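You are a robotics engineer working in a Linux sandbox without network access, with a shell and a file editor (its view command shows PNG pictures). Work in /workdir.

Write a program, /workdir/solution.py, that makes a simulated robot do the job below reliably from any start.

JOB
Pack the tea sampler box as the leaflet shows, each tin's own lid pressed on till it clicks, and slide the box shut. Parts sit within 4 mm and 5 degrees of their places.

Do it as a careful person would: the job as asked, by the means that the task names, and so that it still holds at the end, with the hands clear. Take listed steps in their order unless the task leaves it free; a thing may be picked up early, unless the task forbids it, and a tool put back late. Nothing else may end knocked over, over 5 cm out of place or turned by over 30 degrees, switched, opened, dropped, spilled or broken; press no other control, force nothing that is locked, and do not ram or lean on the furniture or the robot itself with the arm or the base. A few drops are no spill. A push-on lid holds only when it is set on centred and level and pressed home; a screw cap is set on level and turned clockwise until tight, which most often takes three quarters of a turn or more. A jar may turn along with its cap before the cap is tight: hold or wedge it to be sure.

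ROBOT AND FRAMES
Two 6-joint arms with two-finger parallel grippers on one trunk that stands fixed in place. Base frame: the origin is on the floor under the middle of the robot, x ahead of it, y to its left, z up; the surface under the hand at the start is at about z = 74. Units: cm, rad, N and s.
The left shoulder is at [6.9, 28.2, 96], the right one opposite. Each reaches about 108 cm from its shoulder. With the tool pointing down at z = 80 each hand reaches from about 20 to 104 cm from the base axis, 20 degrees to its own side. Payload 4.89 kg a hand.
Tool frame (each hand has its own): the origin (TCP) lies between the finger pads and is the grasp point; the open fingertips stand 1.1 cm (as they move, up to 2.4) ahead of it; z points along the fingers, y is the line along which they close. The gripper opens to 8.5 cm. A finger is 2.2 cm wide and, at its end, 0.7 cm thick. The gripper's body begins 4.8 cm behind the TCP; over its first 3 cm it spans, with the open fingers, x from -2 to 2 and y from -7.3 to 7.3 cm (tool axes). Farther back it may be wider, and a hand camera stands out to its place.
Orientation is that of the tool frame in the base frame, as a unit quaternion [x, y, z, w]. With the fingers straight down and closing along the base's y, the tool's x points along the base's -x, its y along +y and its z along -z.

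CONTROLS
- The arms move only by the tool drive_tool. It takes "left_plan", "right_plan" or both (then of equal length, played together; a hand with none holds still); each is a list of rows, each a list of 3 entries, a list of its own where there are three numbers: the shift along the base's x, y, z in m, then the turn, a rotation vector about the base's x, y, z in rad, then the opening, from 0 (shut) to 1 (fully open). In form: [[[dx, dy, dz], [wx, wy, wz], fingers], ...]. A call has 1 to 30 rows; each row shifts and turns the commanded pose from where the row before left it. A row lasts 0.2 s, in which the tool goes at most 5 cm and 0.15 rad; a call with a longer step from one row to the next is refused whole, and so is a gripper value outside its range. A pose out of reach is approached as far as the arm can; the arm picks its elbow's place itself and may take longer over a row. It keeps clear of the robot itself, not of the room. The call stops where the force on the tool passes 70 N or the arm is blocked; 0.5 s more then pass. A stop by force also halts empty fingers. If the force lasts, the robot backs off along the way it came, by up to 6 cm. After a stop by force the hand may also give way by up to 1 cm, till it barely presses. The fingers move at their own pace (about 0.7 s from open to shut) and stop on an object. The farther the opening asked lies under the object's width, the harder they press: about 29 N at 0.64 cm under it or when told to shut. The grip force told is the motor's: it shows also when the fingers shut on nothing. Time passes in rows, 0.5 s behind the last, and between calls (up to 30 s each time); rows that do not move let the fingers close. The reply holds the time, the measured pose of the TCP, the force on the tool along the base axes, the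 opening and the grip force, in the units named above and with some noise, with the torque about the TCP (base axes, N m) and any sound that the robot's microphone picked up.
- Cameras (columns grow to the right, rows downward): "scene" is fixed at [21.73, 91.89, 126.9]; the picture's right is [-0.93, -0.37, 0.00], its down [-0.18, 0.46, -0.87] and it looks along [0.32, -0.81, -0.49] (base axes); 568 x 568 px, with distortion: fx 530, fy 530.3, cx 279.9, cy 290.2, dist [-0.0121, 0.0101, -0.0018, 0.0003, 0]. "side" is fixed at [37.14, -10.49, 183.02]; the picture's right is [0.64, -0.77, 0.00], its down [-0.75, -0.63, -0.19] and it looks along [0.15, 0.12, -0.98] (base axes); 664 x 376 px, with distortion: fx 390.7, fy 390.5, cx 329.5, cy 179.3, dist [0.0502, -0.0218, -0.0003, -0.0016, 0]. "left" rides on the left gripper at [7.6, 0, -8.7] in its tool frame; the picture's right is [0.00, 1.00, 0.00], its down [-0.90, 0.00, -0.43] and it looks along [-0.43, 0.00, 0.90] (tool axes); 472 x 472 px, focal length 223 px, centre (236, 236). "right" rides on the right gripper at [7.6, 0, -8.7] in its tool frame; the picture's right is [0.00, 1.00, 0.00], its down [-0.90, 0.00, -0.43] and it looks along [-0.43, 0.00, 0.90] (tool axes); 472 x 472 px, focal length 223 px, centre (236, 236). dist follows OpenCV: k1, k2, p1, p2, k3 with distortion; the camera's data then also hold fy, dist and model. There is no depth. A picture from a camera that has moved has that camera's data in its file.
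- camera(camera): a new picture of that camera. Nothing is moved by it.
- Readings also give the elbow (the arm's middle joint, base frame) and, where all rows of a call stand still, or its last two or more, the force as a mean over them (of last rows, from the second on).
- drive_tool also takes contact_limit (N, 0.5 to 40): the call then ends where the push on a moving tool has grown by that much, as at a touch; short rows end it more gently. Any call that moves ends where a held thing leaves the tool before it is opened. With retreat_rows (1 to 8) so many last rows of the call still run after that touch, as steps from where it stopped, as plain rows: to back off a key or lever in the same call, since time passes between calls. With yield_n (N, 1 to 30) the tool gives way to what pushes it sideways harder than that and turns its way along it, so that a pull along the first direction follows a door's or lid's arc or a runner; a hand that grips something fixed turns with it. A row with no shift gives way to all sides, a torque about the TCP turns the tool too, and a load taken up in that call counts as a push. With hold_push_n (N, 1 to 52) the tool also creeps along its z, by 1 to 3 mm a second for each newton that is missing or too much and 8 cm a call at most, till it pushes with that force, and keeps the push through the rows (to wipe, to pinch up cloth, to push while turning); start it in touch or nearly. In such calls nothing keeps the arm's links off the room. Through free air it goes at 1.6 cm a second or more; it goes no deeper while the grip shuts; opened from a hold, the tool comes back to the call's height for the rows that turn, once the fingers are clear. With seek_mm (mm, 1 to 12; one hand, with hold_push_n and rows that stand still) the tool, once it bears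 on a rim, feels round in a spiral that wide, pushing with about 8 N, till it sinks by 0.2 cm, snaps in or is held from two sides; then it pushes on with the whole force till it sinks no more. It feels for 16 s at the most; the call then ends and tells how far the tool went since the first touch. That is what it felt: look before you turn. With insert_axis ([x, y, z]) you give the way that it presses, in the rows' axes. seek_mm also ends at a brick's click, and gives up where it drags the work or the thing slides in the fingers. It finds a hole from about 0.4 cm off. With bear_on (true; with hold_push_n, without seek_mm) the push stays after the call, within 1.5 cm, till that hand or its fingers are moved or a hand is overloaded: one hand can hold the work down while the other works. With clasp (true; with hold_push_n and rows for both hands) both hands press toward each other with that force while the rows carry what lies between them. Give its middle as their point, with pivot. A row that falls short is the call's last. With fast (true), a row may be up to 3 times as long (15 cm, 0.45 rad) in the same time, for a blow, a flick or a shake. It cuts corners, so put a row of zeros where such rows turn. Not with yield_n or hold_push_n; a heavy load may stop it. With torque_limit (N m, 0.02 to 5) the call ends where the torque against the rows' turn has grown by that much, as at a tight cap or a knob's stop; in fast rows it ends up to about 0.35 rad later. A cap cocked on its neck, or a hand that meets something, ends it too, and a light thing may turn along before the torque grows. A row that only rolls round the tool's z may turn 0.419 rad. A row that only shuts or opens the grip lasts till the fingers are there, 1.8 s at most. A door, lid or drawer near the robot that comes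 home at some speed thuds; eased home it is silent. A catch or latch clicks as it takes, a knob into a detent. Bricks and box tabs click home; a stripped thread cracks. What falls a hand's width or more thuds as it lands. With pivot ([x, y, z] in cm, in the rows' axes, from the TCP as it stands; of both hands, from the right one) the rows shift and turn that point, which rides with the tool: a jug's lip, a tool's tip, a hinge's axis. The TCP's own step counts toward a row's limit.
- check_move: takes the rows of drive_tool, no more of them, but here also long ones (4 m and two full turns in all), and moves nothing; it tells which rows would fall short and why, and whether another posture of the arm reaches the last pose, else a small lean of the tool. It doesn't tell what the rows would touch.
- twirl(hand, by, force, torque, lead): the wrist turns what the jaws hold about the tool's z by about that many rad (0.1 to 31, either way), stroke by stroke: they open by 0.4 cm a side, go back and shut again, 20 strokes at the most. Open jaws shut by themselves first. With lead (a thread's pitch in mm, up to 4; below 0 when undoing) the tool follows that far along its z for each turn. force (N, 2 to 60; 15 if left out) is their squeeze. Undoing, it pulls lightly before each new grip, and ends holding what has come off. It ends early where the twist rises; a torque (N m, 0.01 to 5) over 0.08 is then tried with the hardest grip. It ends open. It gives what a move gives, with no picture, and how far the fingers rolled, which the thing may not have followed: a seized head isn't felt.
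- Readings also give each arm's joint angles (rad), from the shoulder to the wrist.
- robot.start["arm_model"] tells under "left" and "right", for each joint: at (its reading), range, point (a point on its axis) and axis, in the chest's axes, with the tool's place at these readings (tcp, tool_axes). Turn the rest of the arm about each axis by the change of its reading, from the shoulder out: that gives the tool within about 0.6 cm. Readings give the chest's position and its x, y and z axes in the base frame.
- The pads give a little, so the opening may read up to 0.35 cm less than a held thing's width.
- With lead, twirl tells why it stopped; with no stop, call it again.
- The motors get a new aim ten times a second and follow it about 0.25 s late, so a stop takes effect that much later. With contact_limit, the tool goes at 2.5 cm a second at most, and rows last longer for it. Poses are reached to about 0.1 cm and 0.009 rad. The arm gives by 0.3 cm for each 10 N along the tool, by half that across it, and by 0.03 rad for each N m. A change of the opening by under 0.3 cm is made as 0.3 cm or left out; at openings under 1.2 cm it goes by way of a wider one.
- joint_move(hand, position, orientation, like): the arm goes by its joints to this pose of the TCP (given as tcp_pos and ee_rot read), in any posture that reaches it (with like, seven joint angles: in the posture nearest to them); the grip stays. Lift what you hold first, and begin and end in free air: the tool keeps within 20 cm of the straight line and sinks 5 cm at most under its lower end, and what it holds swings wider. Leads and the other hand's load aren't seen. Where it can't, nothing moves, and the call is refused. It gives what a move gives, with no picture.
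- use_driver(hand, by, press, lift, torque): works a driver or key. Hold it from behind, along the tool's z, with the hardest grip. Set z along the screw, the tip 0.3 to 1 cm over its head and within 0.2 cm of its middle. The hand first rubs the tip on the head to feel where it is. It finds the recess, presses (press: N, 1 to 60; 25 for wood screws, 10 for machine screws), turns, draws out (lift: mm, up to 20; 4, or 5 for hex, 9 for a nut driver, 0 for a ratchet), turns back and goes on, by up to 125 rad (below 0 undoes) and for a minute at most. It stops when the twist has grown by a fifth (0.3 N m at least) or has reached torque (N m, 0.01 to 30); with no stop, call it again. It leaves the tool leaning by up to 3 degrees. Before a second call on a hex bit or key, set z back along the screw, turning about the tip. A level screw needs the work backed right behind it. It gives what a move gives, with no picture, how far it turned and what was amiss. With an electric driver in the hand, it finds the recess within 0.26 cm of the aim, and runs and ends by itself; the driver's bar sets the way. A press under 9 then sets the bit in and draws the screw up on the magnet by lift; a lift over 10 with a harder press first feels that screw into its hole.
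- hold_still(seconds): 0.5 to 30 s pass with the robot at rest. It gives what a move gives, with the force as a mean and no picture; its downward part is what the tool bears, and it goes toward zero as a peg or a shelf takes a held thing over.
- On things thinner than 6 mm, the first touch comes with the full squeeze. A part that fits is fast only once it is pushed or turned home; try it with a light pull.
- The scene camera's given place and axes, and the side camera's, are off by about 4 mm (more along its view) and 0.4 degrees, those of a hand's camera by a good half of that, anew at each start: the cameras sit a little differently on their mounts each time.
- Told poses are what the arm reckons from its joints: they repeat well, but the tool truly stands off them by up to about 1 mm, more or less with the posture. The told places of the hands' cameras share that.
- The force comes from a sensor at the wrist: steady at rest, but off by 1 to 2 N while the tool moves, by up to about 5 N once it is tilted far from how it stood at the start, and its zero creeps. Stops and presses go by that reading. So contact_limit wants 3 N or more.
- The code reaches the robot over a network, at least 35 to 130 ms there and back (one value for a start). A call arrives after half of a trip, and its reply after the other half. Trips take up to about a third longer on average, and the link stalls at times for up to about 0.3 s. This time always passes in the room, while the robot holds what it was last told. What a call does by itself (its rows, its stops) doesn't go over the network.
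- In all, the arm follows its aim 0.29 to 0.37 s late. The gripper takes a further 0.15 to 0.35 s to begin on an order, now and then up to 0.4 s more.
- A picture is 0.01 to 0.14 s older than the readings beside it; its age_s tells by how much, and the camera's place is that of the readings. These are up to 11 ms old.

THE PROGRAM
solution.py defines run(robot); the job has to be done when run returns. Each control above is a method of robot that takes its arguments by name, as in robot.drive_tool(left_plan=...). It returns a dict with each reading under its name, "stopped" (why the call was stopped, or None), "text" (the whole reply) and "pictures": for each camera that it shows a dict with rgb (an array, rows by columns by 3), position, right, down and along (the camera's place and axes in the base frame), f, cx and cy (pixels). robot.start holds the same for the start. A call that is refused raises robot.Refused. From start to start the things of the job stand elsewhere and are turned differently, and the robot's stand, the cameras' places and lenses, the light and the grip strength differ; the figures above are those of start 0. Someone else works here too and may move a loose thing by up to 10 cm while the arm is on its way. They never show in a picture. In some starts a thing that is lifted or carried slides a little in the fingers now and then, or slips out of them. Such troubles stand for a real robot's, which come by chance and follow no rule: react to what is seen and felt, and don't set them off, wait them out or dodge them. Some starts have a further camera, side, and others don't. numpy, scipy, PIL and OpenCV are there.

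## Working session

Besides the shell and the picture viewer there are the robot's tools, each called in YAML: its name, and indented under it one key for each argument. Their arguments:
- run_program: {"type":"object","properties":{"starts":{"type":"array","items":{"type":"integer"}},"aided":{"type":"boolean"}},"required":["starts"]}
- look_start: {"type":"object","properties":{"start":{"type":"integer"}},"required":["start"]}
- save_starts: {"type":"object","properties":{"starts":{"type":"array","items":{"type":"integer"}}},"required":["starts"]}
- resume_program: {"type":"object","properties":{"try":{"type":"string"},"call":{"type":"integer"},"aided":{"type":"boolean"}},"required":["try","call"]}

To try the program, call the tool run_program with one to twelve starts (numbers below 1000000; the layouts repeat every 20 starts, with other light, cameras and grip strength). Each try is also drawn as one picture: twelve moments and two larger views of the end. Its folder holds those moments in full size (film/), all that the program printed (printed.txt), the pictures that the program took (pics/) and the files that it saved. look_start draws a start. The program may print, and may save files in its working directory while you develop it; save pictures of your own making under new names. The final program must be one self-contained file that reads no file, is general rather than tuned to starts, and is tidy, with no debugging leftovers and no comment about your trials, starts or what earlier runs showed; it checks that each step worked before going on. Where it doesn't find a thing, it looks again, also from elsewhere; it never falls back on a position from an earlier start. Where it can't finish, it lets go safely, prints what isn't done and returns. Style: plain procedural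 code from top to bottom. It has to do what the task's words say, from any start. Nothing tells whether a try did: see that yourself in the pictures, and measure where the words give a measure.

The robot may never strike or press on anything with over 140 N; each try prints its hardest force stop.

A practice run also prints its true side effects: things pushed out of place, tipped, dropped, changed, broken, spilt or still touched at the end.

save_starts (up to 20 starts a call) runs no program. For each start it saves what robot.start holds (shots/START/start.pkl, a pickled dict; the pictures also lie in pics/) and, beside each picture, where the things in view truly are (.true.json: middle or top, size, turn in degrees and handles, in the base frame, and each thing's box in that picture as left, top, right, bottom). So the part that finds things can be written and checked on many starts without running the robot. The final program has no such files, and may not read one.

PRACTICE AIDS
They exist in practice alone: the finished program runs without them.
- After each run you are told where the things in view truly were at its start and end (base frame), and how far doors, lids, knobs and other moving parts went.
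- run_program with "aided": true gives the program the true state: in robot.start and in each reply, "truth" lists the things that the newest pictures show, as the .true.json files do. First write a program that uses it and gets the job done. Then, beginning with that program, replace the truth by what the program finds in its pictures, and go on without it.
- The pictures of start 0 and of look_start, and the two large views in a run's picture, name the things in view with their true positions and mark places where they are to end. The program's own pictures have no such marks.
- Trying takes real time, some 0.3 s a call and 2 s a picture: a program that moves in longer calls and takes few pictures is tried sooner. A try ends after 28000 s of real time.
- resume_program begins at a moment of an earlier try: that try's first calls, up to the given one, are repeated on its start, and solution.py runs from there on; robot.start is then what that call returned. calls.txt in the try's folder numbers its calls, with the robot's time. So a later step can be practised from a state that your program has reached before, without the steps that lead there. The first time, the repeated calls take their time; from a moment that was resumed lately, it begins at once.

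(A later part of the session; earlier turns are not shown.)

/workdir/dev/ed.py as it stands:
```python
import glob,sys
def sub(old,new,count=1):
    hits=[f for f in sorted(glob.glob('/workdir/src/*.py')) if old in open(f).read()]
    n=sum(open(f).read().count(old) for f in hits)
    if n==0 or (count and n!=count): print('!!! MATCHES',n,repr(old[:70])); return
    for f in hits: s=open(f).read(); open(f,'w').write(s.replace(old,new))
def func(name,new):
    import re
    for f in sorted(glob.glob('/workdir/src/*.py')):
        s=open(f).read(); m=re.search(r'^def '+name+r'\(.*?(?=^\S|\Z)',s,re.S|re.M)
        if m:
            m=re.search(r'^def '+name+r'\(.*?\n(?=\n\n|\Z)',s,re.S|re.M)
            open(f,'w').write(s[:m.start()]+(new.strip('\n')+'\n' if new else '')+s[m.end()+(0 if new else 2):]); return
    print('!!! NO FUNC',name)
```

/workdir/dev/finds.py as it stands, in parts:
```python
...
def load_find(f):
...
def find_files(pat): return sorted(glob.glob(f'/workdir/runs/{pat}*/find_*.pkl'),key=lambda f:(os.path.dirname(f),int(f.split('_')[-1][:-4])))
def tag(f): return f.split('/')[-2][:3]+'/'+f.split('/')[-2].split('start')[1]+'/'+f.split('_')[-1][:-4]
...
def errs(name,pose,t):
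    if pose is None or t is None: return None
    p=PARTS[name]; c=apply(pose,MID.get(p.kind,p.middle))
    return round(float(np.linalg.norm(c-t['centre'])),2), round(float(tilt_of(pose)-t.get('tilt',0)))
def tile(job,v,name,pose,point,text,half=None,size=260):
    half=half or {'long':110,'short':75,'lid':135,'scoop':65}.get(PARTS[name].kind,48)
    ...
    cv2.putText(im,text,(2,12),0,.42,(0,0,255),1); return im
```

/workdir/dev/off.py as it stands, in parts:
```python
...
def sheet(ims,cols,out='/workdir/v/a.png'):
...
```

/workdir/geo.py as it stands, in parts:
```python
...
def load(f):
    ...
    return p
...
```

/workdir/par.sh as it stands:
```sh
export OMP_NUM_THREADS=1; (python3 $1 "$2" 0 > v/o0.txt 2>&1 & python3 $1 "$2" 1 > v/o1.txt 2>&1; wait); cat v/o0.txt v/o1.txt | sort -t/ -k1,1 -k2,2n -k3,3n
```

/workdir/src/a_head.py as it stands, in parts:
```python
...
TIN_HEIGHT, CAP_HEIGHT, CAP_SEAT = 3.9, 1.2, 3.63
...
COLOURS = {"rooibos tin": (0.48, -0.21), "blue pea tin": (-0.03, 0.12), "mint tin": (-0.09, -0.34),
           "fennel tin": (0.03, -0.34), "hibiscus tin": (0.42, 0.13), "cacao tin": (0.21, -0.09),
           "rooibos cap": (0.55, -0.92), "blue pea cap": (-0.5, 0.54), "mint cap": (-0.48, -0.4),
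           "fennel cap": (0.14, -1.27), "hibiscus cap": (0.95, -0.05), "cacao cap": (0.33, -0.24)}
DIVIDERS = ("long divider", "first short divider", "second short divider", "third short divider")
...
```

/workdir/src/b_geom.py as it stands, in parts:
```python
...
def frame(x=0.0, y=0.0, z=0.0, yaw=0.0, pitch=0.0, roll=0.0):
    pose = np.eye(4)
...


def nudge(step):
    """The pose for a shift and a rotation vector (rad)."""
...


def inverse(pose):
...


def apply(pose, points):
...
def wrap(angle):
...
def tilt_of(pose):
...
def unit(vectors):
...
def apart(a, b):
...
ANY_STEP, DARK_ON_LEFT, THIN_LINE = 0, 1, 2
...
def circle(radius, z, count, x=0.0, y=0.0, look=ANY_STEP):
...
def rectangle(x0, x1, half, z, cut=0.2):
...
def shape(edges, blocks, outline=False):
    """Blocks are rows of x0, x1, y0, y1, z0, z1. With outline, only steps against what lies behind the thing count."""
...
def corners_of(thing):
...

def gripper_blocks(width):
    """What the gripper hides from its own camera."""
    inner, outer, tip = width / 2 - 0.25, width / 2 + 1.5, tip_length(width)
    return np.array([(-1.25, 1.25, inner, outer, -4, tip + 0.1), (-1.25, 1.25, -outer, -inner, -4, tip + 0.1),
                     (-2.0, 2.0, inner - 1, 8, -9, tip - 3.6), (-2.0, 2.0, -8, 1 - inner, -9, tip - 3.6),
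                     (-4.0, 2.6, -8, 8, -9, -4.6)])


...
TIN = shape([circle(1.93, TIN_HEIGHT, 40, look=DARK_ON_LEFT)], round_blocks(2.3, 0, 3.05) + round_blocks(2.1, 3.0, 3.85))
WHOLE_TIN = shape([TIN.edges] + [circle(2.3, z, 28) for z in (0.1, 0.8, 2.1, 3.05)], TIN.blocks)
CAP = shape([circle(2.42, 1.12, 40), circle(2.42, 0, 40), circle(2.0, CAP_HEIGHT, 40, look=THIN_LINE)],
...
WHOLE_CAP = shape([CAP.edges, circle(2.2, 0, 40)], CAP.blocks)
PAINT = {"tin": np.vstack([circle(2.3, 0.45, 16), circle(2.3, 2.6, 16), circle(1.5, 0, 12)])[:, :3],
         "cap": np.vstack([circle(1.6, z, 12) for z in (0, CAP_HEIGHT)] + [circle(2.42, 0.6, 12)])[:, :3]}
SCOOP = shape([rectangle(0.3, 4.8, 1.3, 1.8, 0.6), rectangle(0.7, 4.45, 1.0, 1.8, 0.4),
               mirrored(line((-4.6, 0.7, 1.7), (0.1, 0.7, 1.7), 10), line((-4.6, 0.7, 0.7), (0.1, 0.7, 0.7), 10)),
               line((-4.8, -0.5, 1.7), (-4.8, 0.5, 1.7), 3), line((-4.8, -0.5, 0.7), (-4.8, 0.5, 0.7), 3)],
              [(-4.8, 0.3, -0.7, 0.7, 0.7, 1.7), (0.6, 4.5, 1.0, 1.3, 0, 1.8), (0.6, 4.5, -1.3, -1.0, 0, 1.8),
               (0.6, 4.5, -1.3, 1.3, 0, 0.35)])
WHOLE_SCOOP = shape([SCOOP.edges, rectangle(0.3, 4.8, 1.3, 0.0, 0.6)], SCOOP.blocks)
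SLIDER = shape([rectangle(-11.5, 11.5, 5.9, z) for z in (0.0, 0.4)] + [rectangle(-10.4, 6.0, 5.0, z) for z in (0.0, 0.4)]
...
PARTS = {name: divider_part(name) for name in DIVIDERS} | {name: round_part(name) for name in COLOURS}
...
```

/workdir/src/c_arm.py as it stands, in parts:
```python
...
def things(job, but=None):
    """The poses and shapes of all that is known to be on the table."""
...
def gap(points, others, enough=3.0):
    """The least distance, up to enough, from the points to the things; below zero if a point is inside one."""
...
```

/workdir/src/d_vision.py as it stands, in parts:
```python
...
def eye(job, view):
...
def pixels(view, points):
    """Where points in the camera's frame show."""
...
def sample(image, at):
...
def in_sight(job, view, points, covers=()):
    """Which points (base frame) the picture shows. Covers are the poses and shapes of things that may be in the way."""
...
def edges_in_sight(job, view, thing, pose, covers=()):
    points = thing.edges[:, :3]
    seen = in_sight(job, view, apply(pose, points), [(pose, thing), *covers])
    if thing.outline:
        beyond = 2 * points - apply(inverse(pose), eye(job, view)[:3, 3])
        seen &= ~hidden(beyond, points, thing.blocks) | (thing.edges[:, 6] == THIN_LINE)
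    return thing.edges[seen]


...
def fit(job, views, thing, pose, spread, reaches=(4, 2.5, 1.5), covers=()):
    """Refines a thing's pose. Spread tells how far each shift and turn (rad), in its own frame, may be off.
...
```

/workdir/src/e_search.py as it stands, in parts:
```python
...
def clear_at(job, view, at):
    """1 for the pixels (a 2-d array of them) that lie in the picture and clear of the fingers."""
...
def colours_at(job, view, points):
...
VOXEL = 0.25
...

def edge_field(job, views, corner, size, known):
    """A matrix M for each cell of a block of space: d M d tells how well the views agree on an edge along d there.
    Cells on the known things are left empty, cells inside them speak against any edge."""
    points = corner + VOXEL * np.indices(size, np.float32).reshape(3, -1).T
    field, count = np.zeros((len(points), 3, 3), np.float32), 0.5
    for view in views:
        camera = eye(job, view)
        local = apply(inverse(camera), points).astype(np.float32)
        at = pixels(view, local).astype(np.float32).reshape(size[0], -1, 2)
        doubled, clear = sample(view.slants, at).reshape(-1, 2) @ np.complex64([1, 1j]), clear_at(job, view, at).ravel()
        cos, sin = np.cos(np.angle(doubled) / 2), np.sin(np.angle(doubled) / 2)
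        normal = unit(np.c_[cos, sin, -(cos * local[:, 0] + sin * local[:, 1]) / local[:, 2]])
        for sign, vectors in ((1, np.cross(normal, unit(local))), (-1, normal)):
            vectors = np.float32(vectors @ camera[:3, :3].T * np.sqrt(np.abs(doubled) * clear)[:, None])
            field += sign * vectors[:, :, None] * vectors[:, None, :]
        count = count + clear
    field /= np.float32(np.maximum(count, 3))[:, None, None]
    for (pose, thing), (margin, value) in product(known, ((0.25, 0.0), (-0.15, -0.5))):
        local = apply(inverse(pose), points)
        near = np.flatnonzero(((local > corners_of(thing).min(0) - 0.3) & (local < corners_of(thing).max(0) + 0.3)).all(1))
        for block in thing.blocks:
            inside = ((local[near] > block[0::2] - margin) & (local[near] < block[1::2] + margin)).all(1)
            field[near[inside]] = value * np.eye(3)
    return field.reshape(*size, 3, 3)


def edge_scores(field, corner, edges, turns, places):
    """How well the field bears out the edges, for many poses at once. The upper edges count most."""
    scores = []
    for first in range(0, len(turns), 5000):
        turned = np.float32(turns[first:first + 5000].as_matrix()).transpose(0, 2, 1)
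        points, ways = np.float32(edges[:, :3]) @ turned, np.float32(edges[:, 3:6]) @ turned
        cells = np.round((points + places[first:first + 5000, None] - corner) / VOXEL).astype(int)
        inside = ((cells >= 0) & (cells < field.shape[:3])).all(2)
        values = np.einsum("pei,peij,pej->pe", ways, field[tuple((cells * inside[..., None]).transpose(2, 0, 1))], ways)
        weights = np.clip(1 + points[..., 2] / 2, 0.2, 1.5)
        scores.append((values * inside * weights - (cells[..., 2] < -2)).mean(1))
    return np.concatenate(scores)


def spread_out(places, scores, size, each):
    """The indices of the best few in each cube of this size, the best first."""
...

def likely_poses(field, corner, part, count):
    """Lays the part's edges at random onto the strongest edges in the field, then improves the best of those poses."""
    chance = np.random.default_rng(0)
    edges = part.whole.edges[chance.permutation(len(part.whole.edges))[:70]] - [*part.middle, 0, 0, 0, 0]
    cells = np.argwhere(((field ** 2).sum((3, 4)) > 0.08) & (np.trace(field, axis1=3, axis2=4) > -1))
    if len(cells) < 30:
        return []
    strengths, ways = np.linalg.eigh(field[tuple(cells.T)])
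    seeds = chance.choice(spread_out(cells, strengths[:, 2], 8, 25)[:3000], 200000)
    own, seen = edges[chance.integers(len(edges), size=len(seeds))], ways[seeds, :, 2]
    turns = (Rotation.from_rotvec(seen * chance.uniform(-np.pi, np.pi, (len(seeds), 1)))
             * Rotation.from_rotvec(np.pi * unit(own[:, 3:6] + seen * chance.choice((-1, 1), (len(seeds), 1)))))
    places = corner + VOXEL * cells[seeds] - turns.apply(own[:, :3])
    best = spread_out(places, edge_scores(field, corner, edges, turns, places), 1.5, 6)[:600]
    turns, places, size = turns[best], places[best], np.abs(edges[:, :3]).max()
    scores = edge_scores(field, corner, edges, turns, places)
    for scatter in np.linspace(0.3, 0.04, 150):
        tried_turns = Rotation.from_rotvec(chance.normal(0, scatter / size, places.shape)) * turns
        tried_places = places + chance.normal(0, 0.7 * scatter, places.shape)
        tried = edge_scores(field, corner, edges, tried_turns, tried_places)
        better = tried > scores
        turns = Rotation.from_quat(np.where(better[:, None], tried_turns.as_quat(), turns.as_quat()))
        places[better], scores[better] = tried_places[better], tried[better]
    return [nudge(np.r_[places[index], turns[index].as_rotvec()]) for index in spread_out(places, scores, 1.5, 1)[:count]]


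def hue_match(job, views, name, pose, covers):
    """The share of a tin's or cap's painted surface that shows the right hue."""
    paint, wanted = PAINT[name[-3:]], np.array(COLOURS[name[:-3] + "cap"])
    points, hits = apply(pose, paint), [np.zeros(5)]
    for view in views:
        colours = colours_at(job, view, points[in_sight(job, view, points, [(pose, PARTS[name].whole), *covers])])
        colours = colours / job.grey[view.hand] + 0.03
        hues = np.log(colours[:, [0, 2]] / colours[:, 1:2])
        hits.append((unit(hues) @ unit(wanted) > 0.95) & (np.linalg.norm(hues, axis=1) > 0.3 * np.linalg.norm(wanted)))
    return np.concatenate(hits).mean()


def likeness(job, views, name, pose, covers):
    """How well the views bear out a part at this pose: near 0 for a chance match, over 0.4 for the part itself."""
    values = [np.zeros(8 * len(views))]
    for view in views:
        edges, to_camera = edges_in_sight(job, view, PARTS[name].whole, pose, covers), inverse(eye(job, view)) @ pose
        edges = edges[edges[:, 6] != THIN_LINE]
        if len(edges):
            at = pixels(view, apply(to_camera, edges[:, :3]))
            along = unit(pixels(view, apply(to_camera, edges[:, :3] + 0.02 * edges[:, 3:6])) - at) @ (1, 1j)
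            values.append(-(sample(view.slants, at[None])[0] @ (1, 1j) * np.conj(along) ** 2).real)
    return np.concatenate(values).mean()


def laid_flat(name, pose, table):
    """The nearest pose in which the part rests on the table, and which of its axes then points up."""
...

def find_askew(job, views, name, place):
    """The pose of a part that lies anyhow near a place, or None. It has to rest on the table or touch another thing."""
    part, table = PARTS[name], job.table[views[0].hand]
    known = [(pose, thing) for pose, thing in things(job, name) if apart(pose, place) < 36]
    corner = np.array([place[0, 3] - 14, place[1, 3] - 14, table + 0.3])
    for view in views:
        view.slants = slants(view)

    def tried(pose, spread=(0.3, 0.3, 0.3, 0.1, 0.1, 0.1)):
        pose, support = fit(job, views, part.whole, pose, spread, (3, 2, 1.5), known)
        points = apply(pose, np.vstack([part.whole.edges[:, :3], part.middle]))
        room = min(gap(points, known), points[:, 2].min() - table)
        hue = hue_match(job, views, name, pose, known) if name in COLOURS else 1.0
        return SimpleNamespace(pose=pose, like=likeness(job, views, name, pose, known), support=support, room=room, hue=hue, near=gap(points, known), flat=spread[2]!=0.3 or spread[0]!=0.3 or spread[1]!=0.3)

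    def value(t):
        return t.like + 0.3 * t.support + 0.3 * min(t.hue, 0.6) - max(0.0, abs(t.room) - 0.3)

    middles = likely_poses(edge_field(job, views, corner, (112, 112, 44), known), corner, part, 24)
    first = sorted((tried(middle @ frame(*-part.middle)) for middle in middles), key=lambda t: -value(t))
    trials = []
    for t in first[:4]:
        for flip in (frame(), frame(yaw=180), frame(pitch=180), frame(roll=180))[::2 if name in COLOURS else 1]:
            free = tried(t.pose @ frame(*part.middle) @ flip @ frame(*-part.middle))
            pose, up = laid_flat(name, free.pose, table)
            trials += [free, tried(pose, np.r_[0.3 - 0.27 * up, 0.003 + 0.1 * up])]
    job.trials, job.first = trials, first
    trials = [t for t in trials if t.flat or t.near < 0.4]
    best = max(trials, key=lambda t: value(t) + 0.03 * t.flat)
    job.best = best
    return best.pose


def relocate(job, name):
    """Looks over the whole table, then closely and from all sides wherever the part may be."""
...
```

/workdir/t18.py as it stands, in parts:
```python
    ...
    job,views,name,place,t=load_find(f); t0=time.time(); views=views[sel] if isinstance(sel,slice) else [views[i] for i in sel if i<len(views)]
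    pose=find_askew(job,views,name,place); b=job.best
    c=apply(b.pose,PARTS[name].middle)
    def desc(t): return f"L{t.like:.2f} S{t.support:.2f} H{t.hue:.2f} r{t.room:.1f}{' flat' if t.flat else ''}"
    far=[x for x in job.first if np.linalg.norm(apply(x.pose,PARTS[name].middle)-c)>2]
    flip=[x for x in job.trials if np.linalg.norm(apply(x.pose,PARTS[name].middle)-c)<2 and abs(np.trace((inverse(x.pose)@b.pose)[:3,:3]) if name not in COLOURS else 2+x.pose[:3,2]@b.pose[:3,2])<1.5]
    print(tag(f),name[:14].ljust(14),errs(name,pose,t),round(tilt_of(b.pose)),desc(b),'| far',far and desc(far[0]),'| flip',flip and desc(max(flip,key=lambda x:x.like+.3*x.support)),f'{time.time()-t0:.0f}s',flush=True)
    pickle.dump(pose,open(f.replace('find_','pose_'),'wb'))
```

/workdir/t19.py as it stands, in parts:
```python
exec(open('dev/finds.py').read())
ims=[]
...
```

View /workdir/v/a.png

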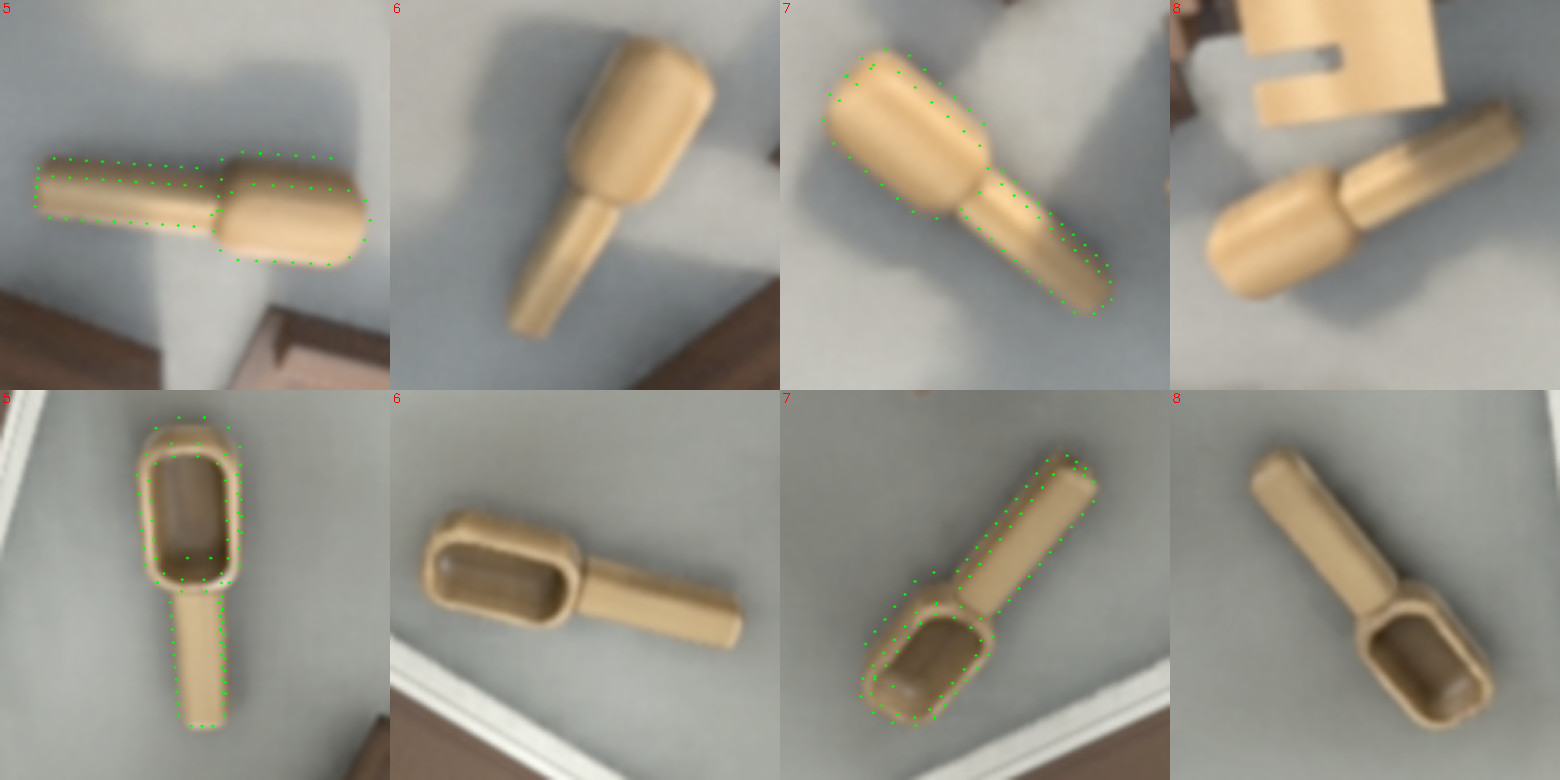

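```bash
cd /workdir; cat > t20.py <<'E'
exec(open('dev/finds.py').read())
for f in find_files('014'):
    job,views,name,place,t=load_find(f); pose=pickle.load(open(f.replace('find_','pose_'),'rb')); e=errs(name,pose,t)
    if e and e[0]>0.3 or name=='cacao cap' or 'second' in name or 'third' in name: continue
    pts=apply(pose,PAINT[name[-3:]] if name in COLOURS else PARTS[name].whole.blocks[0].reshape(3,2).T[0]+np.random.rand(60,3)*np.diff(PARTS[name].whole.blocks[0].reshape(3,2)).T)
    C=[]
    for v in views:
        ok=in_sight(job,v,pts,[(pose,PARTS[name].whole)]*(name in COLOURS)+things(job,name))
        if ok.any(): C.append(colours_at(job,v,pts[ok])/job.grey[v.hand]+.03)
    C=np.vstack(C); h=np.log(C[:,[0,2]]/C[:,1:2]); w=np.array(COLOURS.get(name[:-3]+'cap',(.25,-.33)))
    ang=wrap(np.degrees(np.arctan2(h[:,1],h[:,0])-np.arctan2(w[1],w[0]))); mag=np.linalg.norm(h,axis=1)/np.linalg.norm(w)
    print(tag(f)[4:],name[:12].ljust(12),round(tilt_of(pose)),len(C),'ang',np.percentile(ang,[20,50,80]).round(),'mag',np.percentile(mag,[20,50,80]).round(2),'g',np.percentile(C[:,1],[20,80]).round(2))
E
python3 t20.py
```

```text
42/92 long divider 91 482 ang [-10.  -8.  -6.] mag [0.9  1.01 1.11] g [0.63 1.52]
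42/132 first short  79 537 ang [-8. -7. -5.] mag [0.99 1.09 1.17] g [0.79 1.  ]
42/290 blue pea tin 0 165 ang [-16.  -9.   2.] mag [0.12 0.22 0.36] g [0.53 0.93]
42/409 hibiscus tin 0 157 ang [-17.  -3.  16.] mag [0.06 0.12 0.33] g [0.31 0.66]
42/488 rooibos cap  180 171 ang [11. 21. 29.] mag [0.32 0.53 0.81] g [0.51 0.8 ]
42/527 blue pea cap 0 176 ang [-10.  -1.   4.] mag [0.41 0.97 1.14] g [0.63 0.77]
42/565 mint cap     151 169 ang [-1.  2.  8.] mag [0.88 1.16 1.25] g [0.76 0.94]
42/605 fennel cap   21 168 ang [0. 1. 2.] mag [0.68 0.84 0.93] g [1.1  1.36]
42/722 scoop        0 540 ang [-9. -8. -6.] mag [0.78 0.88 1.01] g [0.82 1.29]
42/761 sliding lid  17 456 ang [13. 15. 18.] mag [0.62 0.77 0.87] g [0.53 0.71]
45/92 long divider 93 533 ang [-8. -7. -6.] mag [0.74 0.8  0.88] g [1.   1.16]
45/133 first short  31 540 ang [-15.  -8.  -6.] mag [0.49 0.64 0.79] g [1.34 1.65]
45/253 rooibos tin  0 163 ang [18. 26. 34.] mag [0.1  0.21 0.46] g [0.62 1.04]
45/291 blue pea tin 0 161 ang [-31. -18. -11.] mag [0.1  0.23 0.49] g [0.52 0.96]
45/369 fennel tin   0 169 ang [ 4.  9. 15.] mag [0.1  0.21 0.39] g [0.61 1.23]
45/409 hibiscus tin 1 129 ang [-44. -26.  -9.] mag [0.27 0.54 0.87] g [0.17 0.44]
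45/447 cacao tin    0 152 ang [-12.  -1.   7.] mag [0.23 0.49 1.1 ] g [0.38 0.67]
45/488 rooibos cap  0 186 ang [-0.  6. 20.] mag [0.36 0.75 0.99] g [0.67 0.87]
45/528 blue pea cap 180 93 ang [-16.  -9.  -4.] mag [0.45 0.8  1.04] g [0.19 0.43]
45/566 mint cap     1 166 ang [-2. -2.  1.] mag [0.74 1.3  1.45] g [0.87 1.02]
45/604 fennel cap   141 140 ang [2. 5. 9.] mag [0.59 0.82 1.15] g [0.26 0.49]
45/643 hibiscus cap 19 180 ang [-0.  1.  4.] mag [0.59 1.02 1.19] g [0.38 0.5 ]
45/722 scoop        0 540 ang [-7. -5. -3.] mag [0.67 0.77 0.83] g [0.8  1.08]
45/762 sliding lid  20 416 ang [15. 18. 23.] mag [0.63 0.75 0.85] g [0.47 0.61]
```

```bash
cd /workdir; python3 - <<'E'
exec(open('dev/ed.py').read())
func("slants","")
func("hue_match","")
func("likeness","")
func("edge_field",'''
def paint_in(job, view, name):
    """How much each pixel has the colour that a tin or its cap is painted in."""
    colours, wanted = view.rgb / job.grey[view.hand] + 0.03, complex(*COLOURS[name[:-3] + "cap"])
    ratio = np.log(colours[..., ::2] / colours[..., 1:2]) @ (1, 1j) / wanted
    return np.float32(np.clip(1.3 * ratio.real, 0, 1) * np.exp(-(np.angle(ratio) / 0.5) ** 2))


def edge_field(job, views, name, corner, size, known):
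    """For each cell of a block of space, a matrix M such that d M d tells how well the views agree on an edge along d,
    and how well they agree on the part's paint. Cells on known things are left empty, cells inside speak against edges."""
    points = corner + VOXEL * np.indices(size, np.float32).reshape(3, -1).T
    field, paint, count = np.zeros((len(points), 3, 3), np.float32), 0.0, 0.5
    for view in views:
        camera = eye(job, view)
        local = apply(inverse(camera), points).astype(np.float32)
        at = pixels(view, local).astype(np.float32).reshape(size[0], -1, 2)
        along_y, along_x = np.gradient(cv2.GaussianBlur(view.rgb, (0, 0), 0.6), axis=(0, 1))
        doubled = ((along_x + 1j * along_y) ** 2).sum(2)
        doubled /= np.abs(doubled) + 30
        doubled = (sample(np.float32(doubled.real), at) + 1j * sample(np.float32(doubled.imag), at)).ravel()
        cos, sin, clear = np.cos(np.angle(doubled) / 2), np.sin(np.angle(doubled) / 2), clear_at(job, view, at).ravel()
        normal = unit(np.c_[cos, sin, -(cos * local[:, 0] + sin * local[:, 1]) / local[:, 2]])
        for sign, vectors in ((1, np.cross(normal, unit(local))), (-1, normal)):
            vectors = np.float32(vectors @ camera[:3, :3].T * np.sqrt(np.abs(doubled) * clear)[:, None])
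            field += sign * vectors[:, :, None] * vectors[:, None, :]
        paint = paint + clear * (sample(paint_in(job, view, name), at).ravel() if name in COLOURS else 1.0)
        count = count + clear
    field, paint = field / np.float32(np.maximum(count, 3))[:, None, None], paint / np.maximum(count, 3)
    for (margin, value), (pose, thing) in product(((0.25, 0.0), (-0.15, -0.5)), known):
        local = apply(inverse(pose), points)
        near = np.flatnonzero(((local > corners_of(thing).min(0) - 0.3) & (local < corners_of(thing).max(0) + 0.3)).all(1))
        for block in thing.blocks:
            inside = near[((local[near] > block[0::2] - margin) & (local[near] < block[1::2] + margin)).all(1)]
            field[inside], paint[inside] = value * np.eye(3), 0.0
    return SimpleNamespace(corner=corner, edges=field.reshape(*size, 3, 3), paint=paint.reshape(size))
''')
func("edge_scores",'''
def pose_scores(field, edges, marks, turns, places):
    """How well the field bears out edges and marks of paint, for many poses at once. The upper ones count most."""
    scores = []
    for first in range(0, len(turns), 5000):
        turned = np.float32(turns[first:first + 5000].as_matrix()).transpose(0, 2, 1)
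        points, ways = np.float32(np.vstack([edges[:, :3], marks[:, :3]])) @ turned, np.float32(edges[:, 3:6]) @ turned
        cells = np.round((points + places[first:first + 5000, None] - field.corner) / VOXEL).astype(int)
        inside = ((cells >= 0) & (cells < field.paint.shape)).all(2)
        on_edges, on_marks = np.split((cells * inside[..., None]).transpose(2, 0, 1), [len(edges)], axis=2)
        values = np.hstack([np.einsum("pei,peij,pej->pe", ways, field.edges[tuple(on_edges)], ways),
                            (field.paint[tuple(on_marks)] - 0.3) * marks[:, 3]])
        scores.append((values * inside * np.clip(1 + points[..., 2] / 2, 0.2, 1.5) - (cells[..., 2] < -2)).mean(1))
    return np.concatenate(scores)
''')
func("likely_poses",'''
def likely_poses(field, part, count):
    """Lays the part's edges at random onto the strongest edges in the field, then improves the best of those poses."""
    chance = np.random.default_rng(0)
    edges = part.whole.edges[chance.permutation(len(part.whole.edges))[:70]] - [*part.middle, 0, 0, 0, 0]
    marks = PAINT.get(part.kind, np.zeros((0, 4))) - [*part.middle, 0]
    cells = np.argwhere(((field.edges ** 2).sum((3, 4)) > 0.05) & (field.paint > 0))
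    if len(cells) < 30:
        return []
    strengths, ways = np.linalg.eigh(field.edges[tuple(cells.T)])
    promise = strengths[:, 2] * gaussian_filter(field.paint, 4)[tuple(cells.T)]
    seeds = chance.choice(spread_out(cells, promise, 8, 40)[:2500], 200000)
    own, seen = edges[chance.integers(len(edges), size=len(seeds))], ways[seeds, :, 2]
    turns = (Rotation.from_rotvec(seen * chance.uniform(-np.pi, np.pi, (len(seeds), 1)))
             * Rotation.from_rotvec(np.pi * unit(own[:, 3:6] + seen * chance.choice((-1, 1), (len(seeds), 1)))))
    places = field.corner + VOXEL * cells[seeds] - turns.apply(own[:, :3])
    best = spread_out(places, pose_scores(field, edges, marks, turns, places), 1.0, 8)[:600]
    turns, places, size = turns[best], places[best], np.abs(edges[:, :3]).max()
    scores = pose_scores(field, edges, marks, turns, places)
    for scatter in np.linspace(0.3, 0.04, 150):
        tried_turns = Rotation.from_rotvec(chance.normal(0, scatter / size, places.shape)) * turns
        tried_places = places + chance.normal(0, 0.7 * scatter, places.shape)
        tried = pose_scores(field, edges, marks, tried_turns, tried_places)
        better = tried > scores
        turns = Rotation.from_quat(np.where(better[:, None], tried_turns.as_quat(), turns.as_quat()))
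        places[better], scores[better] = tried_places[better], tried[better]
    return [nudge(np.r_[places[index], turns[index].as_rotvec()]) for index in spread_out(places, scores, 1.0, 1)[:count]]


def paint_share(job, views, name, pose, covers):
    """How much of a tin or cap at this pose shows its paint where it should."""
    marks = PAINT[name[-3:]]
    points, found = apply(pose, marks[marks[:, 3] > 0, :3]), [np.zeros(5)]
    for view in views:
        seen = in_sight(job, view, points, [(pose, PARTS[name].whole), *covers])
        found.append(sample(view.paint, pixels(view, apply(inverse(eye(job, view)), points))[None])[0][seen])
    return np.concatenate(found).mean()
''')
sub("paint = paint + clear * (sample(paint_in(job, view, name), at).ravel() if name in COLOURS else 1.0)","paint = paint + clear * sample(view.paint, at).ravel()")
sub("def edge_field(job, views, name, corner","def edge_field(job, views, corner")
func("find_askew",'''
def find_askew(job, views, name, place):
    """The pose of a part that lies anyhow near a place, or None. It has to rest on the table or touch another thing."""
    part, table = PARTS[name], job.table[views[0].hand]
    known = [(pose, thing) for pose, thing in things(job, name) if apart(pose, place) < 36]
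    corner = np.array([place[0, 3] - 14, place[1, 3] - 14, table + 0.3])
    for view in views:
        view.paint = paint_in(job, view, name) if name in COLOURS else np.ones(view.rgb.shape[:2], np.float32)

    def tried(pose, spread=(0.3, 0.3, 0.3, 0.1, 0.1, 0.1)):
        pose, support = fit(job, views, part.whole, pose, spread, (3, 2, 1.5), known)
        points = apply(pose, np.vstack([part.whole.edges[:, :3], part.middle]))
        room = min(gap(points, known), points[:, 2].min() - table)
        hue = paint_share(job, views, name, pose, known) if name in COLOURS else 1.0
        seen = np.mean([len(edges_in_sight(job, view, part.whole, pose, known)) for view in views]) / len(part.whole.edges)
        return SimpleNamespace(pose=pose, seen=seen, support=support, room=room, hue=hue, near=gap(points, known), flat=spread[2]!=0.3 or spread[0]!=0.3 or spread[1]!=0.3)

    def value(t):
        return (t.support - 0.5) * t.seen * 2 + 0.5 * min(t.hue, 0.5) - max(0.0, abs(t.room) - 0.3) / 2

    middles = likely_poses(edge_field(job, views, corner, (112, 112, 44), known), part, 20)
    first = sorted((tried(middle @ frame(*-part.middle)) for middle in middles), key=lambda t: -value(t))
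    trials = []
    for t in first[:4]:
        for flip in (frame(), frame(yaw=180), frame(pitch=180), frame(roll=180))[::2 if name in COLOURS else 1]:
            free = tried(t.pose @ frame(*part.middle) @ flip @ frame(*-part.middle))
            pose, up = laid_flat(name, free.pose, table)
            trials += [free, tried(pose, np.r_[0.3 - 0.27 * up, 0.003 + 0.1 * up])]
    job.trials, job.first, job.value = trials, first, value
    trials = [t for t in trials if t.flat or t.near < 0.4]
    best = max(trials, key=lambda t: value(t) + 0.02 * t.flat)
    job.best = best
    return best.pose
''')
sub('''PAINT = {"tin": np.vstack([circle(2.3, 0.45, 16), circle(2.3, 2.6, 16), circle(1.5, 0, 12)])[:, :3],
         "cap": np.vstack([circle(1.6, z, 12) for z in (0, CAP_HEIGHT)] + [circle(2.42, 0.6, 12)])[:, :3]}
''','''PAINT = {"tin": np.vstack([marks(2.3, 0.45, 1), marks(2.3, 1.45, -1), marks(2.3, 2.6, 1), marks(2.15, 3.5, -1), marks(1.5, 0, 1)]),
         "cap": np.vstack([marks(1.6, 0, 1), marks(1.6, CAP_HEIGHT, 1), marks(2.42, 0.6, 1)])}
''')
sub('''def gripper_blocks''','''def marks(radius, z, painted):
    """A ring of points that are painted (1) or not (-1)."""
    return np.c_[circle(radius, z, 12)[:, :3], np.full(12, painted)]


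def gripper_blocks''')
sub("| (thing.edges[:, 6] == THIN_LINE)\n","| (thing.edges[:, 6] != ANY_STEP)\n")
sub("WHOLE_SCOOP = shape([SCOOP.edges, rectangle(0.3, 4.8, 1.3, 0.0, 0.6)], SCOOP.blocks)","""WHOLE_SCOOP = shape([rectangle(0.3, 4.8, 1.3, 1.7, 0.6), rectangle(0.35, 4.75, 1.25, 0.3, 0.6),
                     rectangle(0.7, 4.45, 1.0, 1.8, 0.4) * [1, 1, 1, -1, -1, -1, 0] + [0, 0, 0, 0, 0, 0, DARK_ON_LEFT],
                     *[rectangle(-4.8, 0.3, 0.68, z) for z in (0.8, 1.68)]],
                    [(-4.8, 0.3, -0.68, 0.68, 0.8, 1.68), (0.6, 4.5, -1.25, 1.25, 0.3, 1.7), (0.35, 4.75, -0.7, 0.7, 0.3, 1.7)], outline=True)""")
sub("for z in (0.1, 0.8, 2.1, 3.05)], TIN.blocks)","for z in (0.1, 0.8, 2.1, 3.05)] + [circle(2.12, 3.85, 28)], TIN.blocks)")
E
sed -i 's/f"L{t.like:.2f} S{t.support:.2f}/f"V{job.value(t):.2f} n{t.seen:.2f} S{t.support:.2f}/; s/key=lambda x:x.like+.3\*x.support/key=job.value/' t18.py
sed -i "s/flip=\[x for x in job.trials if /flip=[x for x in job.trials if (x.flat or x.near<.4) and (PARTS[name].kind!='short' or x.pose[:3,2]@b.pose[:3,2]<0) and /" t18.py
bash par.sh t18.py 014 | cut -c5-
```

```text
42/92 long divider   (0.16, 1) 91 V0.59 n0.54 S0.82 H1.00 r0.1 | far V0.42 n0.51 S0.67 H1.00 r0.1 | flip V0.46 n0.55 S0.69 H1.00 r-0.3 15s
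42/132 first short di (0.16, -1) 79 V0.67 n0.69 S0.80 H1.00 r-0.0 | far V0.27 n0.65 S0.52 H1.00 r-0.1 | flip V0.52 n0.69 S0.70 H1.00 r-0.0 12s
42/174 second short d (0.2, 0) 91 V0.57 n0.67 S0.74 H1.00 r-0.0 | far V0.32 n0.28 S0.62 H1.00 r-0.2 | flip V0.50 n0.67 S0.69 H1.00 r-0.0 12s
42/213 third short di (0.08, 0) 90 V0.61 n0.56 S0.83 H1.00 r0.0 | far V0.32 n0.32 S0.60 H1.00 r-0.2 | flip V0.48 n0.56 S0.70 H1.00 r0.0 12s
42/252 rooibos tin    (0.07, 0) 90 V0.58 n0.58 S0.79 H0.49 r0.0 flat | far V0.11 n0.35 S0.30 H0.52 r-0.1 | flip V0.23 n0.43 S0.51 H0.45 r-0.1 flat 14s
42/290 blue pea tin   (0.1, 0) 0 V0.56 n0.74 S0.78 H0.28 r0.1 flat | far V-0.04 n0.60 S0.33 H0.35 r-0.1 | flip V0.19 n0.45 S0.61 H0.17 r-0.0 flat 13s
42/330 mint tin       (0.48, 0) 180 V0.24 n0.37 S0.48 H0.62 r-0.1 flat | far V-0.22 n0.44 S0.38 H0.63 r1.0 | flip V0.06 n0.71 S0.41 H0.38 r0.1 15s
42/369 fennel tin     (0.14, 1) 91 V0.43 n0.59 S0.66 H0.79 r0.1 | far V0.10 n0.64 S0.41 H0.44 r-0.2 | flip V0.18 n0.54 S0.43 H0.61 r0.0 15s
42/409 hibiscus tin   (0.11, 0) 0 V0.54 n0.73 S0.79 H0.21 r0.1 flat | far V0.16 n0.44 S0.64 H0.08 r0.0 | flip V0.13 n0.43 S0.54 H0.19 r-0.1 flat 14s
42/449 cacao tin      (0.11, 0) 89 V0.45 n0.54 S0.72 H0.77 r-0.4 | far V0.42 n0.40 S0.72 H0.77 r0.0 | flip V0.16 n0.51 S0.47 H0.61 r-0.4 14s
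42/488 rooibos cap    (0.09, 0) 180 V0.63 n0.62 S0.84 H0.43 r0.1 flat | far V0.19 n0.23 S0.38 H0.60 r-0.3 | flip V0.54 n0.63 S0.76 H0.43 r0.1 flat 13s
42/527 blue pea cap   None 0 V0.58 n0.63 S0.76 H0.77 r-0.0 flat | far V0.06 n0.69 S0.39 H0.65 r-0.4 | flip V0.39 n0.62 S0.61 H0.79 r-0.0 flat 13s
42/565 mint cap       (0.09, 1) 29 V0.60 n0.64 S0.77 H0.88 r-0.0 | far V0.02 n0.65 S0.36 H0.72 r-0.4 | flip V0.37 n0.62 S0.60 H0.80 r-0.2 13s
42/605 fennel cap     None 21 V0.55 n0.63 S0.73 H0.90 r-0.1 | far V0.18 n0.58 S0.44 H0.88 r0.1 | flip V0.38 n0.62 S0.61 H0.89 r-0.1 13s
42/644 hibiscus cap   (1.96, 41) 89 V0.17 n0.20 S0.47 H0.36 r-0.1 | far V0.10 n0.41 S0.53 H0.15 r-0.1 | flip V0.14 n0.24 S0.46 H0.32 r-0.1 12s
42/683 cacao cap      None 90 V0.28 n0.19 S0.59 H0.64 r-0.0 flat | far V0.20 n0.36 S0.43 H0.53 r0.2 | flip V0.24 n0.14 S0.47 H0.52 r-0.0 flat 13s
42/722 scoop          (0.33, -178) 0 V0.39 n0.56 S0.63 H1.00 r0.1 flat | far V0.10 n0.52 S0.35 H1.00 r0.1 | flip V0.38 n0.40 S0.66 H1.00 r0.1 flat 10s
42/761 sliding lid    (0.16, 0) 17 V0.48 n0.43 S0.76 H1.00 r-0.0 | far V0.34 n0.41 S0.61 H1.00 r0.2 | flip V0.33 n0.45 S0.59 H1.00 r-0.0 18s
45/92 long divider   (0.07, 1) 93 V0.78 n0.63 S0.92 H1.00 r0.0 | far V0.31 n0.57 S0.55 H1.00 r0.2 | flip V0.54 n0.61 S0.74 H1.00 r0.0 10s
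45/133 first short di (0.17, -6) 31 V0.64 n0.67 S0.79 H1.00 r-0.1 | far V0.24 n0.66 S0.49 H1.00 r0.0 | flip V0.52 n0.67 S0.70 H1.00 r-0.1 10s
45/173 second short d (0.11, 0) 40 V0.77 n0.60 S0.94 H1.00 r-0.2 | far V0.29 n0.38 S0.55 H1.00 r-0.2 | flip V0.66 n0.60 S0.84 H1.00 r-0.2 10s
45/214 third short di (0.08, 1) 39 V0.75 n0.60 S0.91 H1.00 r-0.1 | far V0.27 n0.41 S0.53 H1.00 r-0.2 | flip V0.61 n0.60 S0.80 H1.00 r-0.1 11s
45/253 rooibos tin    (0.15, 0) 0 V0.48 n0.73 S0.76 H0.19 r0.1 flat | far V0.09 n0.48 S0.36 H0.46 r-0.2 | flip V0.14 n0.46 S0.60 H0.10 r-0.0 flat 13s
45/291 blue pea tin   (0.14, 0) 0 V0.56 n0.73 S0.79 H0.26 r0.1 flat | far V-0.11 n0.60 S0.41 H0.01 r-0.2 | flip V0.17 n0.45 S0.62 H0.11 r-0.1 flat 14s
45/331 mint tin       (0.1, 0) 90 V0.59 n0.62 S0.77 H0.73 r0.0 | far V0.11 n0.40 S0.40 H0.38 r-0.1 | flip V0.16 n0.56 S0.42 H0.50 r-0.0 15s
45/369 fennel tin     (0.11, 0) 0 V0.59 n0.74 S0.81 H0.29 r0.1 flat | far V-0.11 n0.40 S0.35 H0.06 r-0.3 | flip V0.25 n0.45 S0.63 H0.27 r-0.1 flat 14s
45/409 hibiscus tin   (0.18, 1) 1 V0.46 n0.64 S0.85 H0.31 r-0.6 | far V0.11 n0.54 S0.39 H0.46 r0.1 | flip V0.10 n0.33 S0.59 H0.30 r-0.5 flat 14s
45/447 cacao tin      (0.16, 0) 0 V0.65 n0.65 S0.81 H0.54 r0.1 | far V0.13 n0.21 S0.22 H0.79 r-0.3 | flip V0.33 n0.43 S0.65 H0.48 r-0.4 14s
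45/488 rooibos cap    (0.09, 0) 0 V0.63 n0.64 S0.79 H0.68 r-0.0 flat | far V0.24 n0.64 S0.52 H0.44 r-0.2 | flip V0.43 n0.63 S0.64 H0.68 r-0.1 flat 12s
45/528 blue pea cap   None 180 V0.48 n0.35 S0.83 H0.67 r0.0 flat | far V0.07 n0.41 S0.27 H0.58 r-0.0 | flip V0.40 n0.35 S0.72 H0.70 r-0.0 flat 13s
45/566 mint cap       (0.11, 1) 1 V0.62 n0.63 S0.79 H0.83 r0.0 | far V0.18 n0.63 S0.44 H0.62 r0.2 | flip V0.41 n0.62 S0.63 H0.82 r-0.1 14s
45/604 fennel cap     None 141 V0.62 n0.48 S0.88 H0.78 r0.1 | far V0.14 n0.48 S0.38 H0.58 r0.3 | flip V0.50 n0.49 S0.75 H0.78 r0.1 14s
45/643 hibiscus cap   (0.08, 2) 19 V0.59 n0.64 S0.77 H0.82 r-0.1 | far V0.09 n0.62 S0.52 H0.12 r-0.2 | flip V0.49 n0.63 S0.69 H0.83 r-0.3 14s
45/682 cacao cap      None 90 V0.23 n0.17 S0.60 H0.40 r-0.0 flat | far V0.44 n0.55 S0.67 H0.76 r0.0 | flip V0.23 n0.22 S0.53 H0.43 r0.0 flat 15s
45/722 scoop          (0.3, 0) 0 V0.44 n0.56 S0.67 H1.00 r0.0 flat | far V0.31 n0.55 S0.56 H1.00 r0.3 | flip V0.38 n0.38 S0.67 H1.00 r0.1 flat 12s
45/762 sliding lid    (0.12, 0) 20 V0.52 n0.41 S0.83 H1.00 r-0.2 | far V0.35 n0.36 S0.64 H1.00 r-0.2 | flip V0.40 n0.39 S0.70 H1.00 r-0.3 21s
```

```bash
cd /workdir; cat > t19.py <<'E'
exec(open('dev/finds.py').read())
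ims=[]
for f in ('runs/014_start42/find_722.pkl','runs/014_start45/find_722.pkl'):
    job,views,name,place,t=load_find(f); pose=frame(*t['centre'],t['yaw']+90)@frame(roll=180 if '42' in f else 0)@frame(z=-.9)
    a=[fit(job,views,WHOLE_SCOOP,p,[.1,.1,.03,.003,.003,.02],(2,1.5)) for p in (pose,pose@frame(yaw=180))]
    pose,s=max(a,key=lambda x:x[1]); print(s,apply(pose,(0,0,.9))-t['centre'])
    for k in (1,5,6,7): ims.append(tile(job,views[k],name,pose,np.array(t['centre']),str(k),52,390))
for f in ('runs/014_start42/find_683.pkl','runs/014_start45/find_682.pkl'):
    job,views,name,place,t=load_find(f)
    for k in (1,3): ims.append(tile(job,views[k],name,pickle.load(open(f.replace('find_','pose_'),'rb')),np.array([*place[:2,3],77]),str(k),170,390))
sheet(ims,4)
E
python3 t19.py
```

```text
0.6490765171503958 [-0.116  0.104  0.095]
0.7546816479400749 [ 0.047 -0.034  0.005]
```

View /workdir/v/a.png

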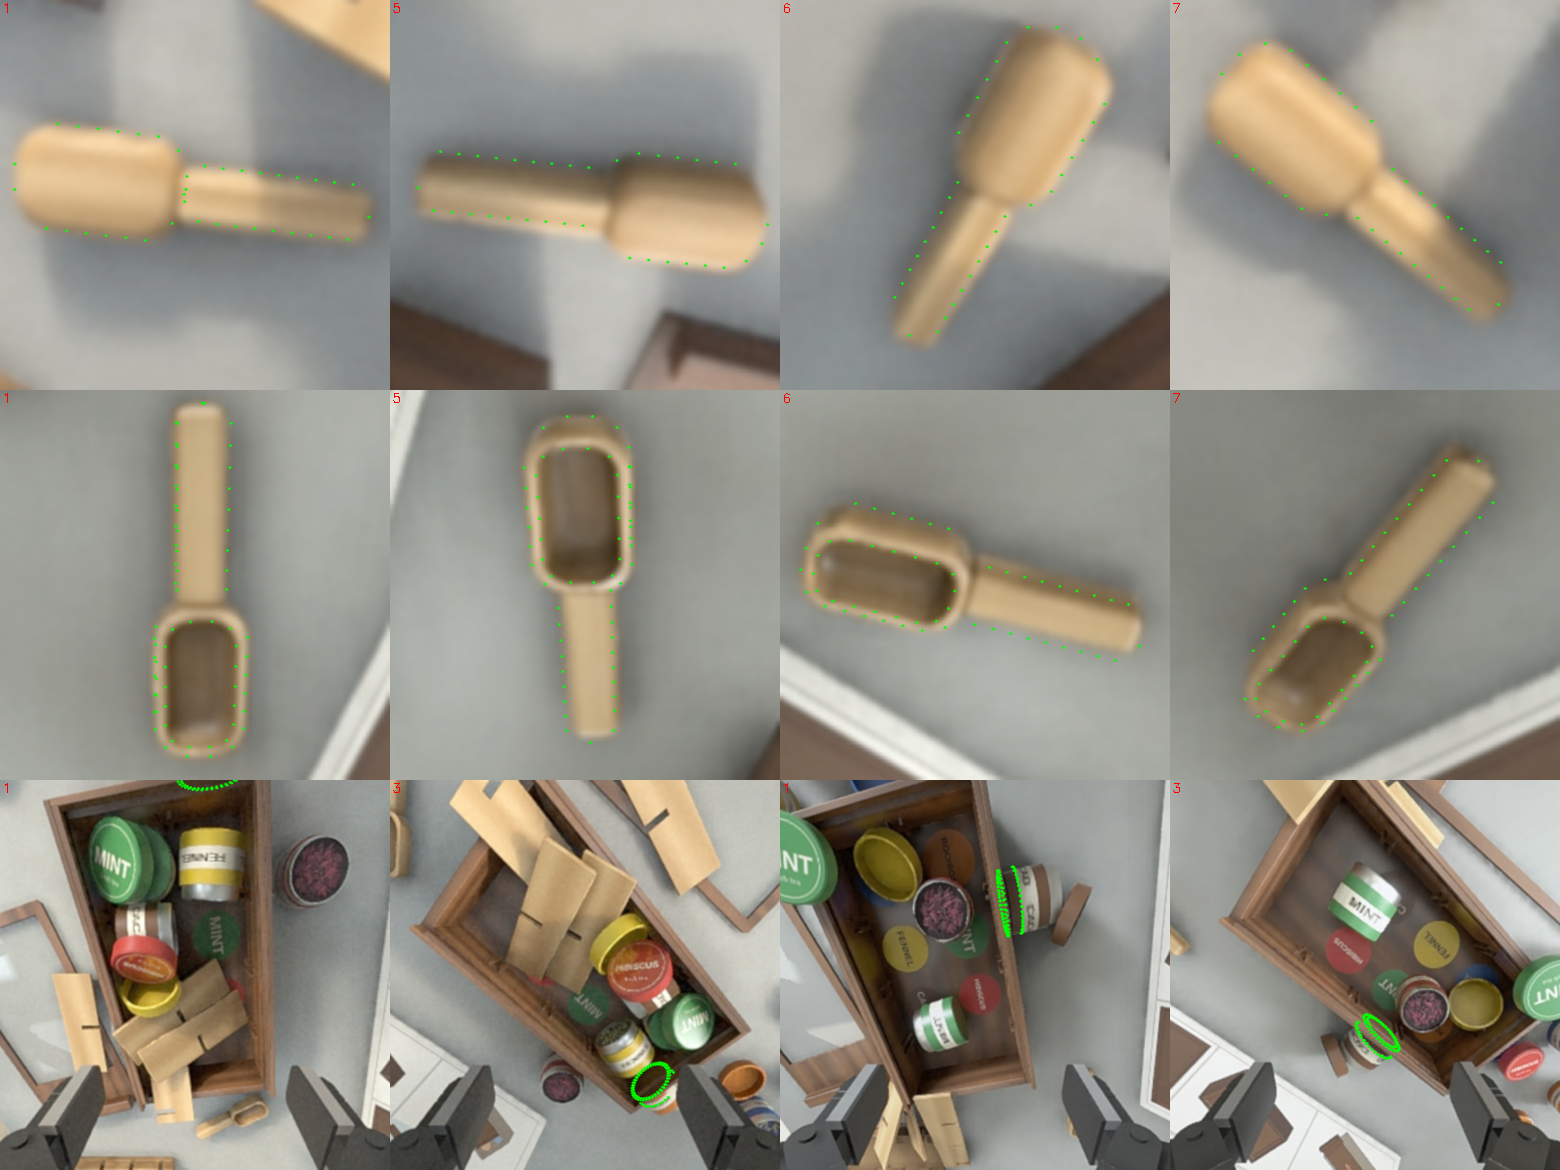

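```bash
cd /workdir; cat > t21.py <<'E'
exec(open('dev/finds.py').read())
D=[]
for f in ('runs/014_start42/find_722.pkl','runs/014_start45/find_722.pkl'):
    job,views,name,place,t=load_find(f); pose=frame(*t['centre'],t['yaw']+90)@frame(roll=180 if '42' in f else 0)@frame(z=-.9)
    a=[fit(job,views,WHOLE_SCOOP,p,[.1,.1,.03,.003,.003,.02],(2,1.5)) for p in (pose,pose@frame(yaw=180))]
    D.append((job,views,max(a,key=lambda x:x[1])[0]))
def model(p):
    z0,z1,w0,w1,xe,bw,bz,bw0,bz0,ix0,ix1,iw,x0,x1=p
    return shape([rectangle(x0, x1, bw, bz, 0.6), rectangle(x0+.05, x1-.05, bw0, bz0, 0.6),
      rectangle(ix0, ix1, iw, 1.8, 0.4) * [1, 1, 1, -1, -1, -1, 0] + [0, 0, 0, 0, 0, 0, DARK_ON_LEFT], rectangle(xe,.3,w0,z0),rectangle(xe,.3,w1,z1)],
      [(xe, 0.3, -min(w0,w1), min(w0,w1), z0, z1), (x0+.3, x1-.3, -min(bw,bw0), min(bw,bw0), bz0, bz), (x0+.05, x1-.05, -0.7, 0.7, bz0, bz)], outline=True)
def score(p): return [fit(j,v,model(p),pose,[.1,.1,.03,.003,.003,.02],(2,1.5))[1] for j,v,pose in D]
p=np.array([.8,1.68,.68,.68,-4.8,1.3,1.7,1.25,.3,.7,4.45,1.0,.3,4.8]); best=sum(score(p))
for st in (.2,.1,.1,.05):
    for i in range(len(p)):
        for s in (st,-st):
            q=p.copy(); q[i]+=s; b=sum(score(q))
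            if b>best+.002: p,best=q,b
    print(p,score(p))
E
python3 t21.py
```

```text
[ 0.6   1.48  0.68  0.68 -4.8   1.3   1.7   1.25  0.3   0.7   4.45  1.    0.3   4.8 ] [0.8053333333333333, 0.792910447761194]
[ 0.5   1.38  0.68  0.68 -4.7   1.3   1.7   1.25  0.3   0.7   4.55  1.    0.3   4.8 ] [0.8138297872340425, 0.863063063063063]
[ 0.4   1.28  0.68  0.68 -4.7   1.3   1.7   1.25  0.3   0.7   4.55  1.    0.3   4.8 ] [0.824468085106383, 0.8707360861759426]
[ 0.4   1.33  0.68  0.68 -4.7   1.3   1.7   1.25  0.3   0.7   4.6   1.    0.3   4.8 ] [0.8266666666666667, 0.8774774774774775]
```

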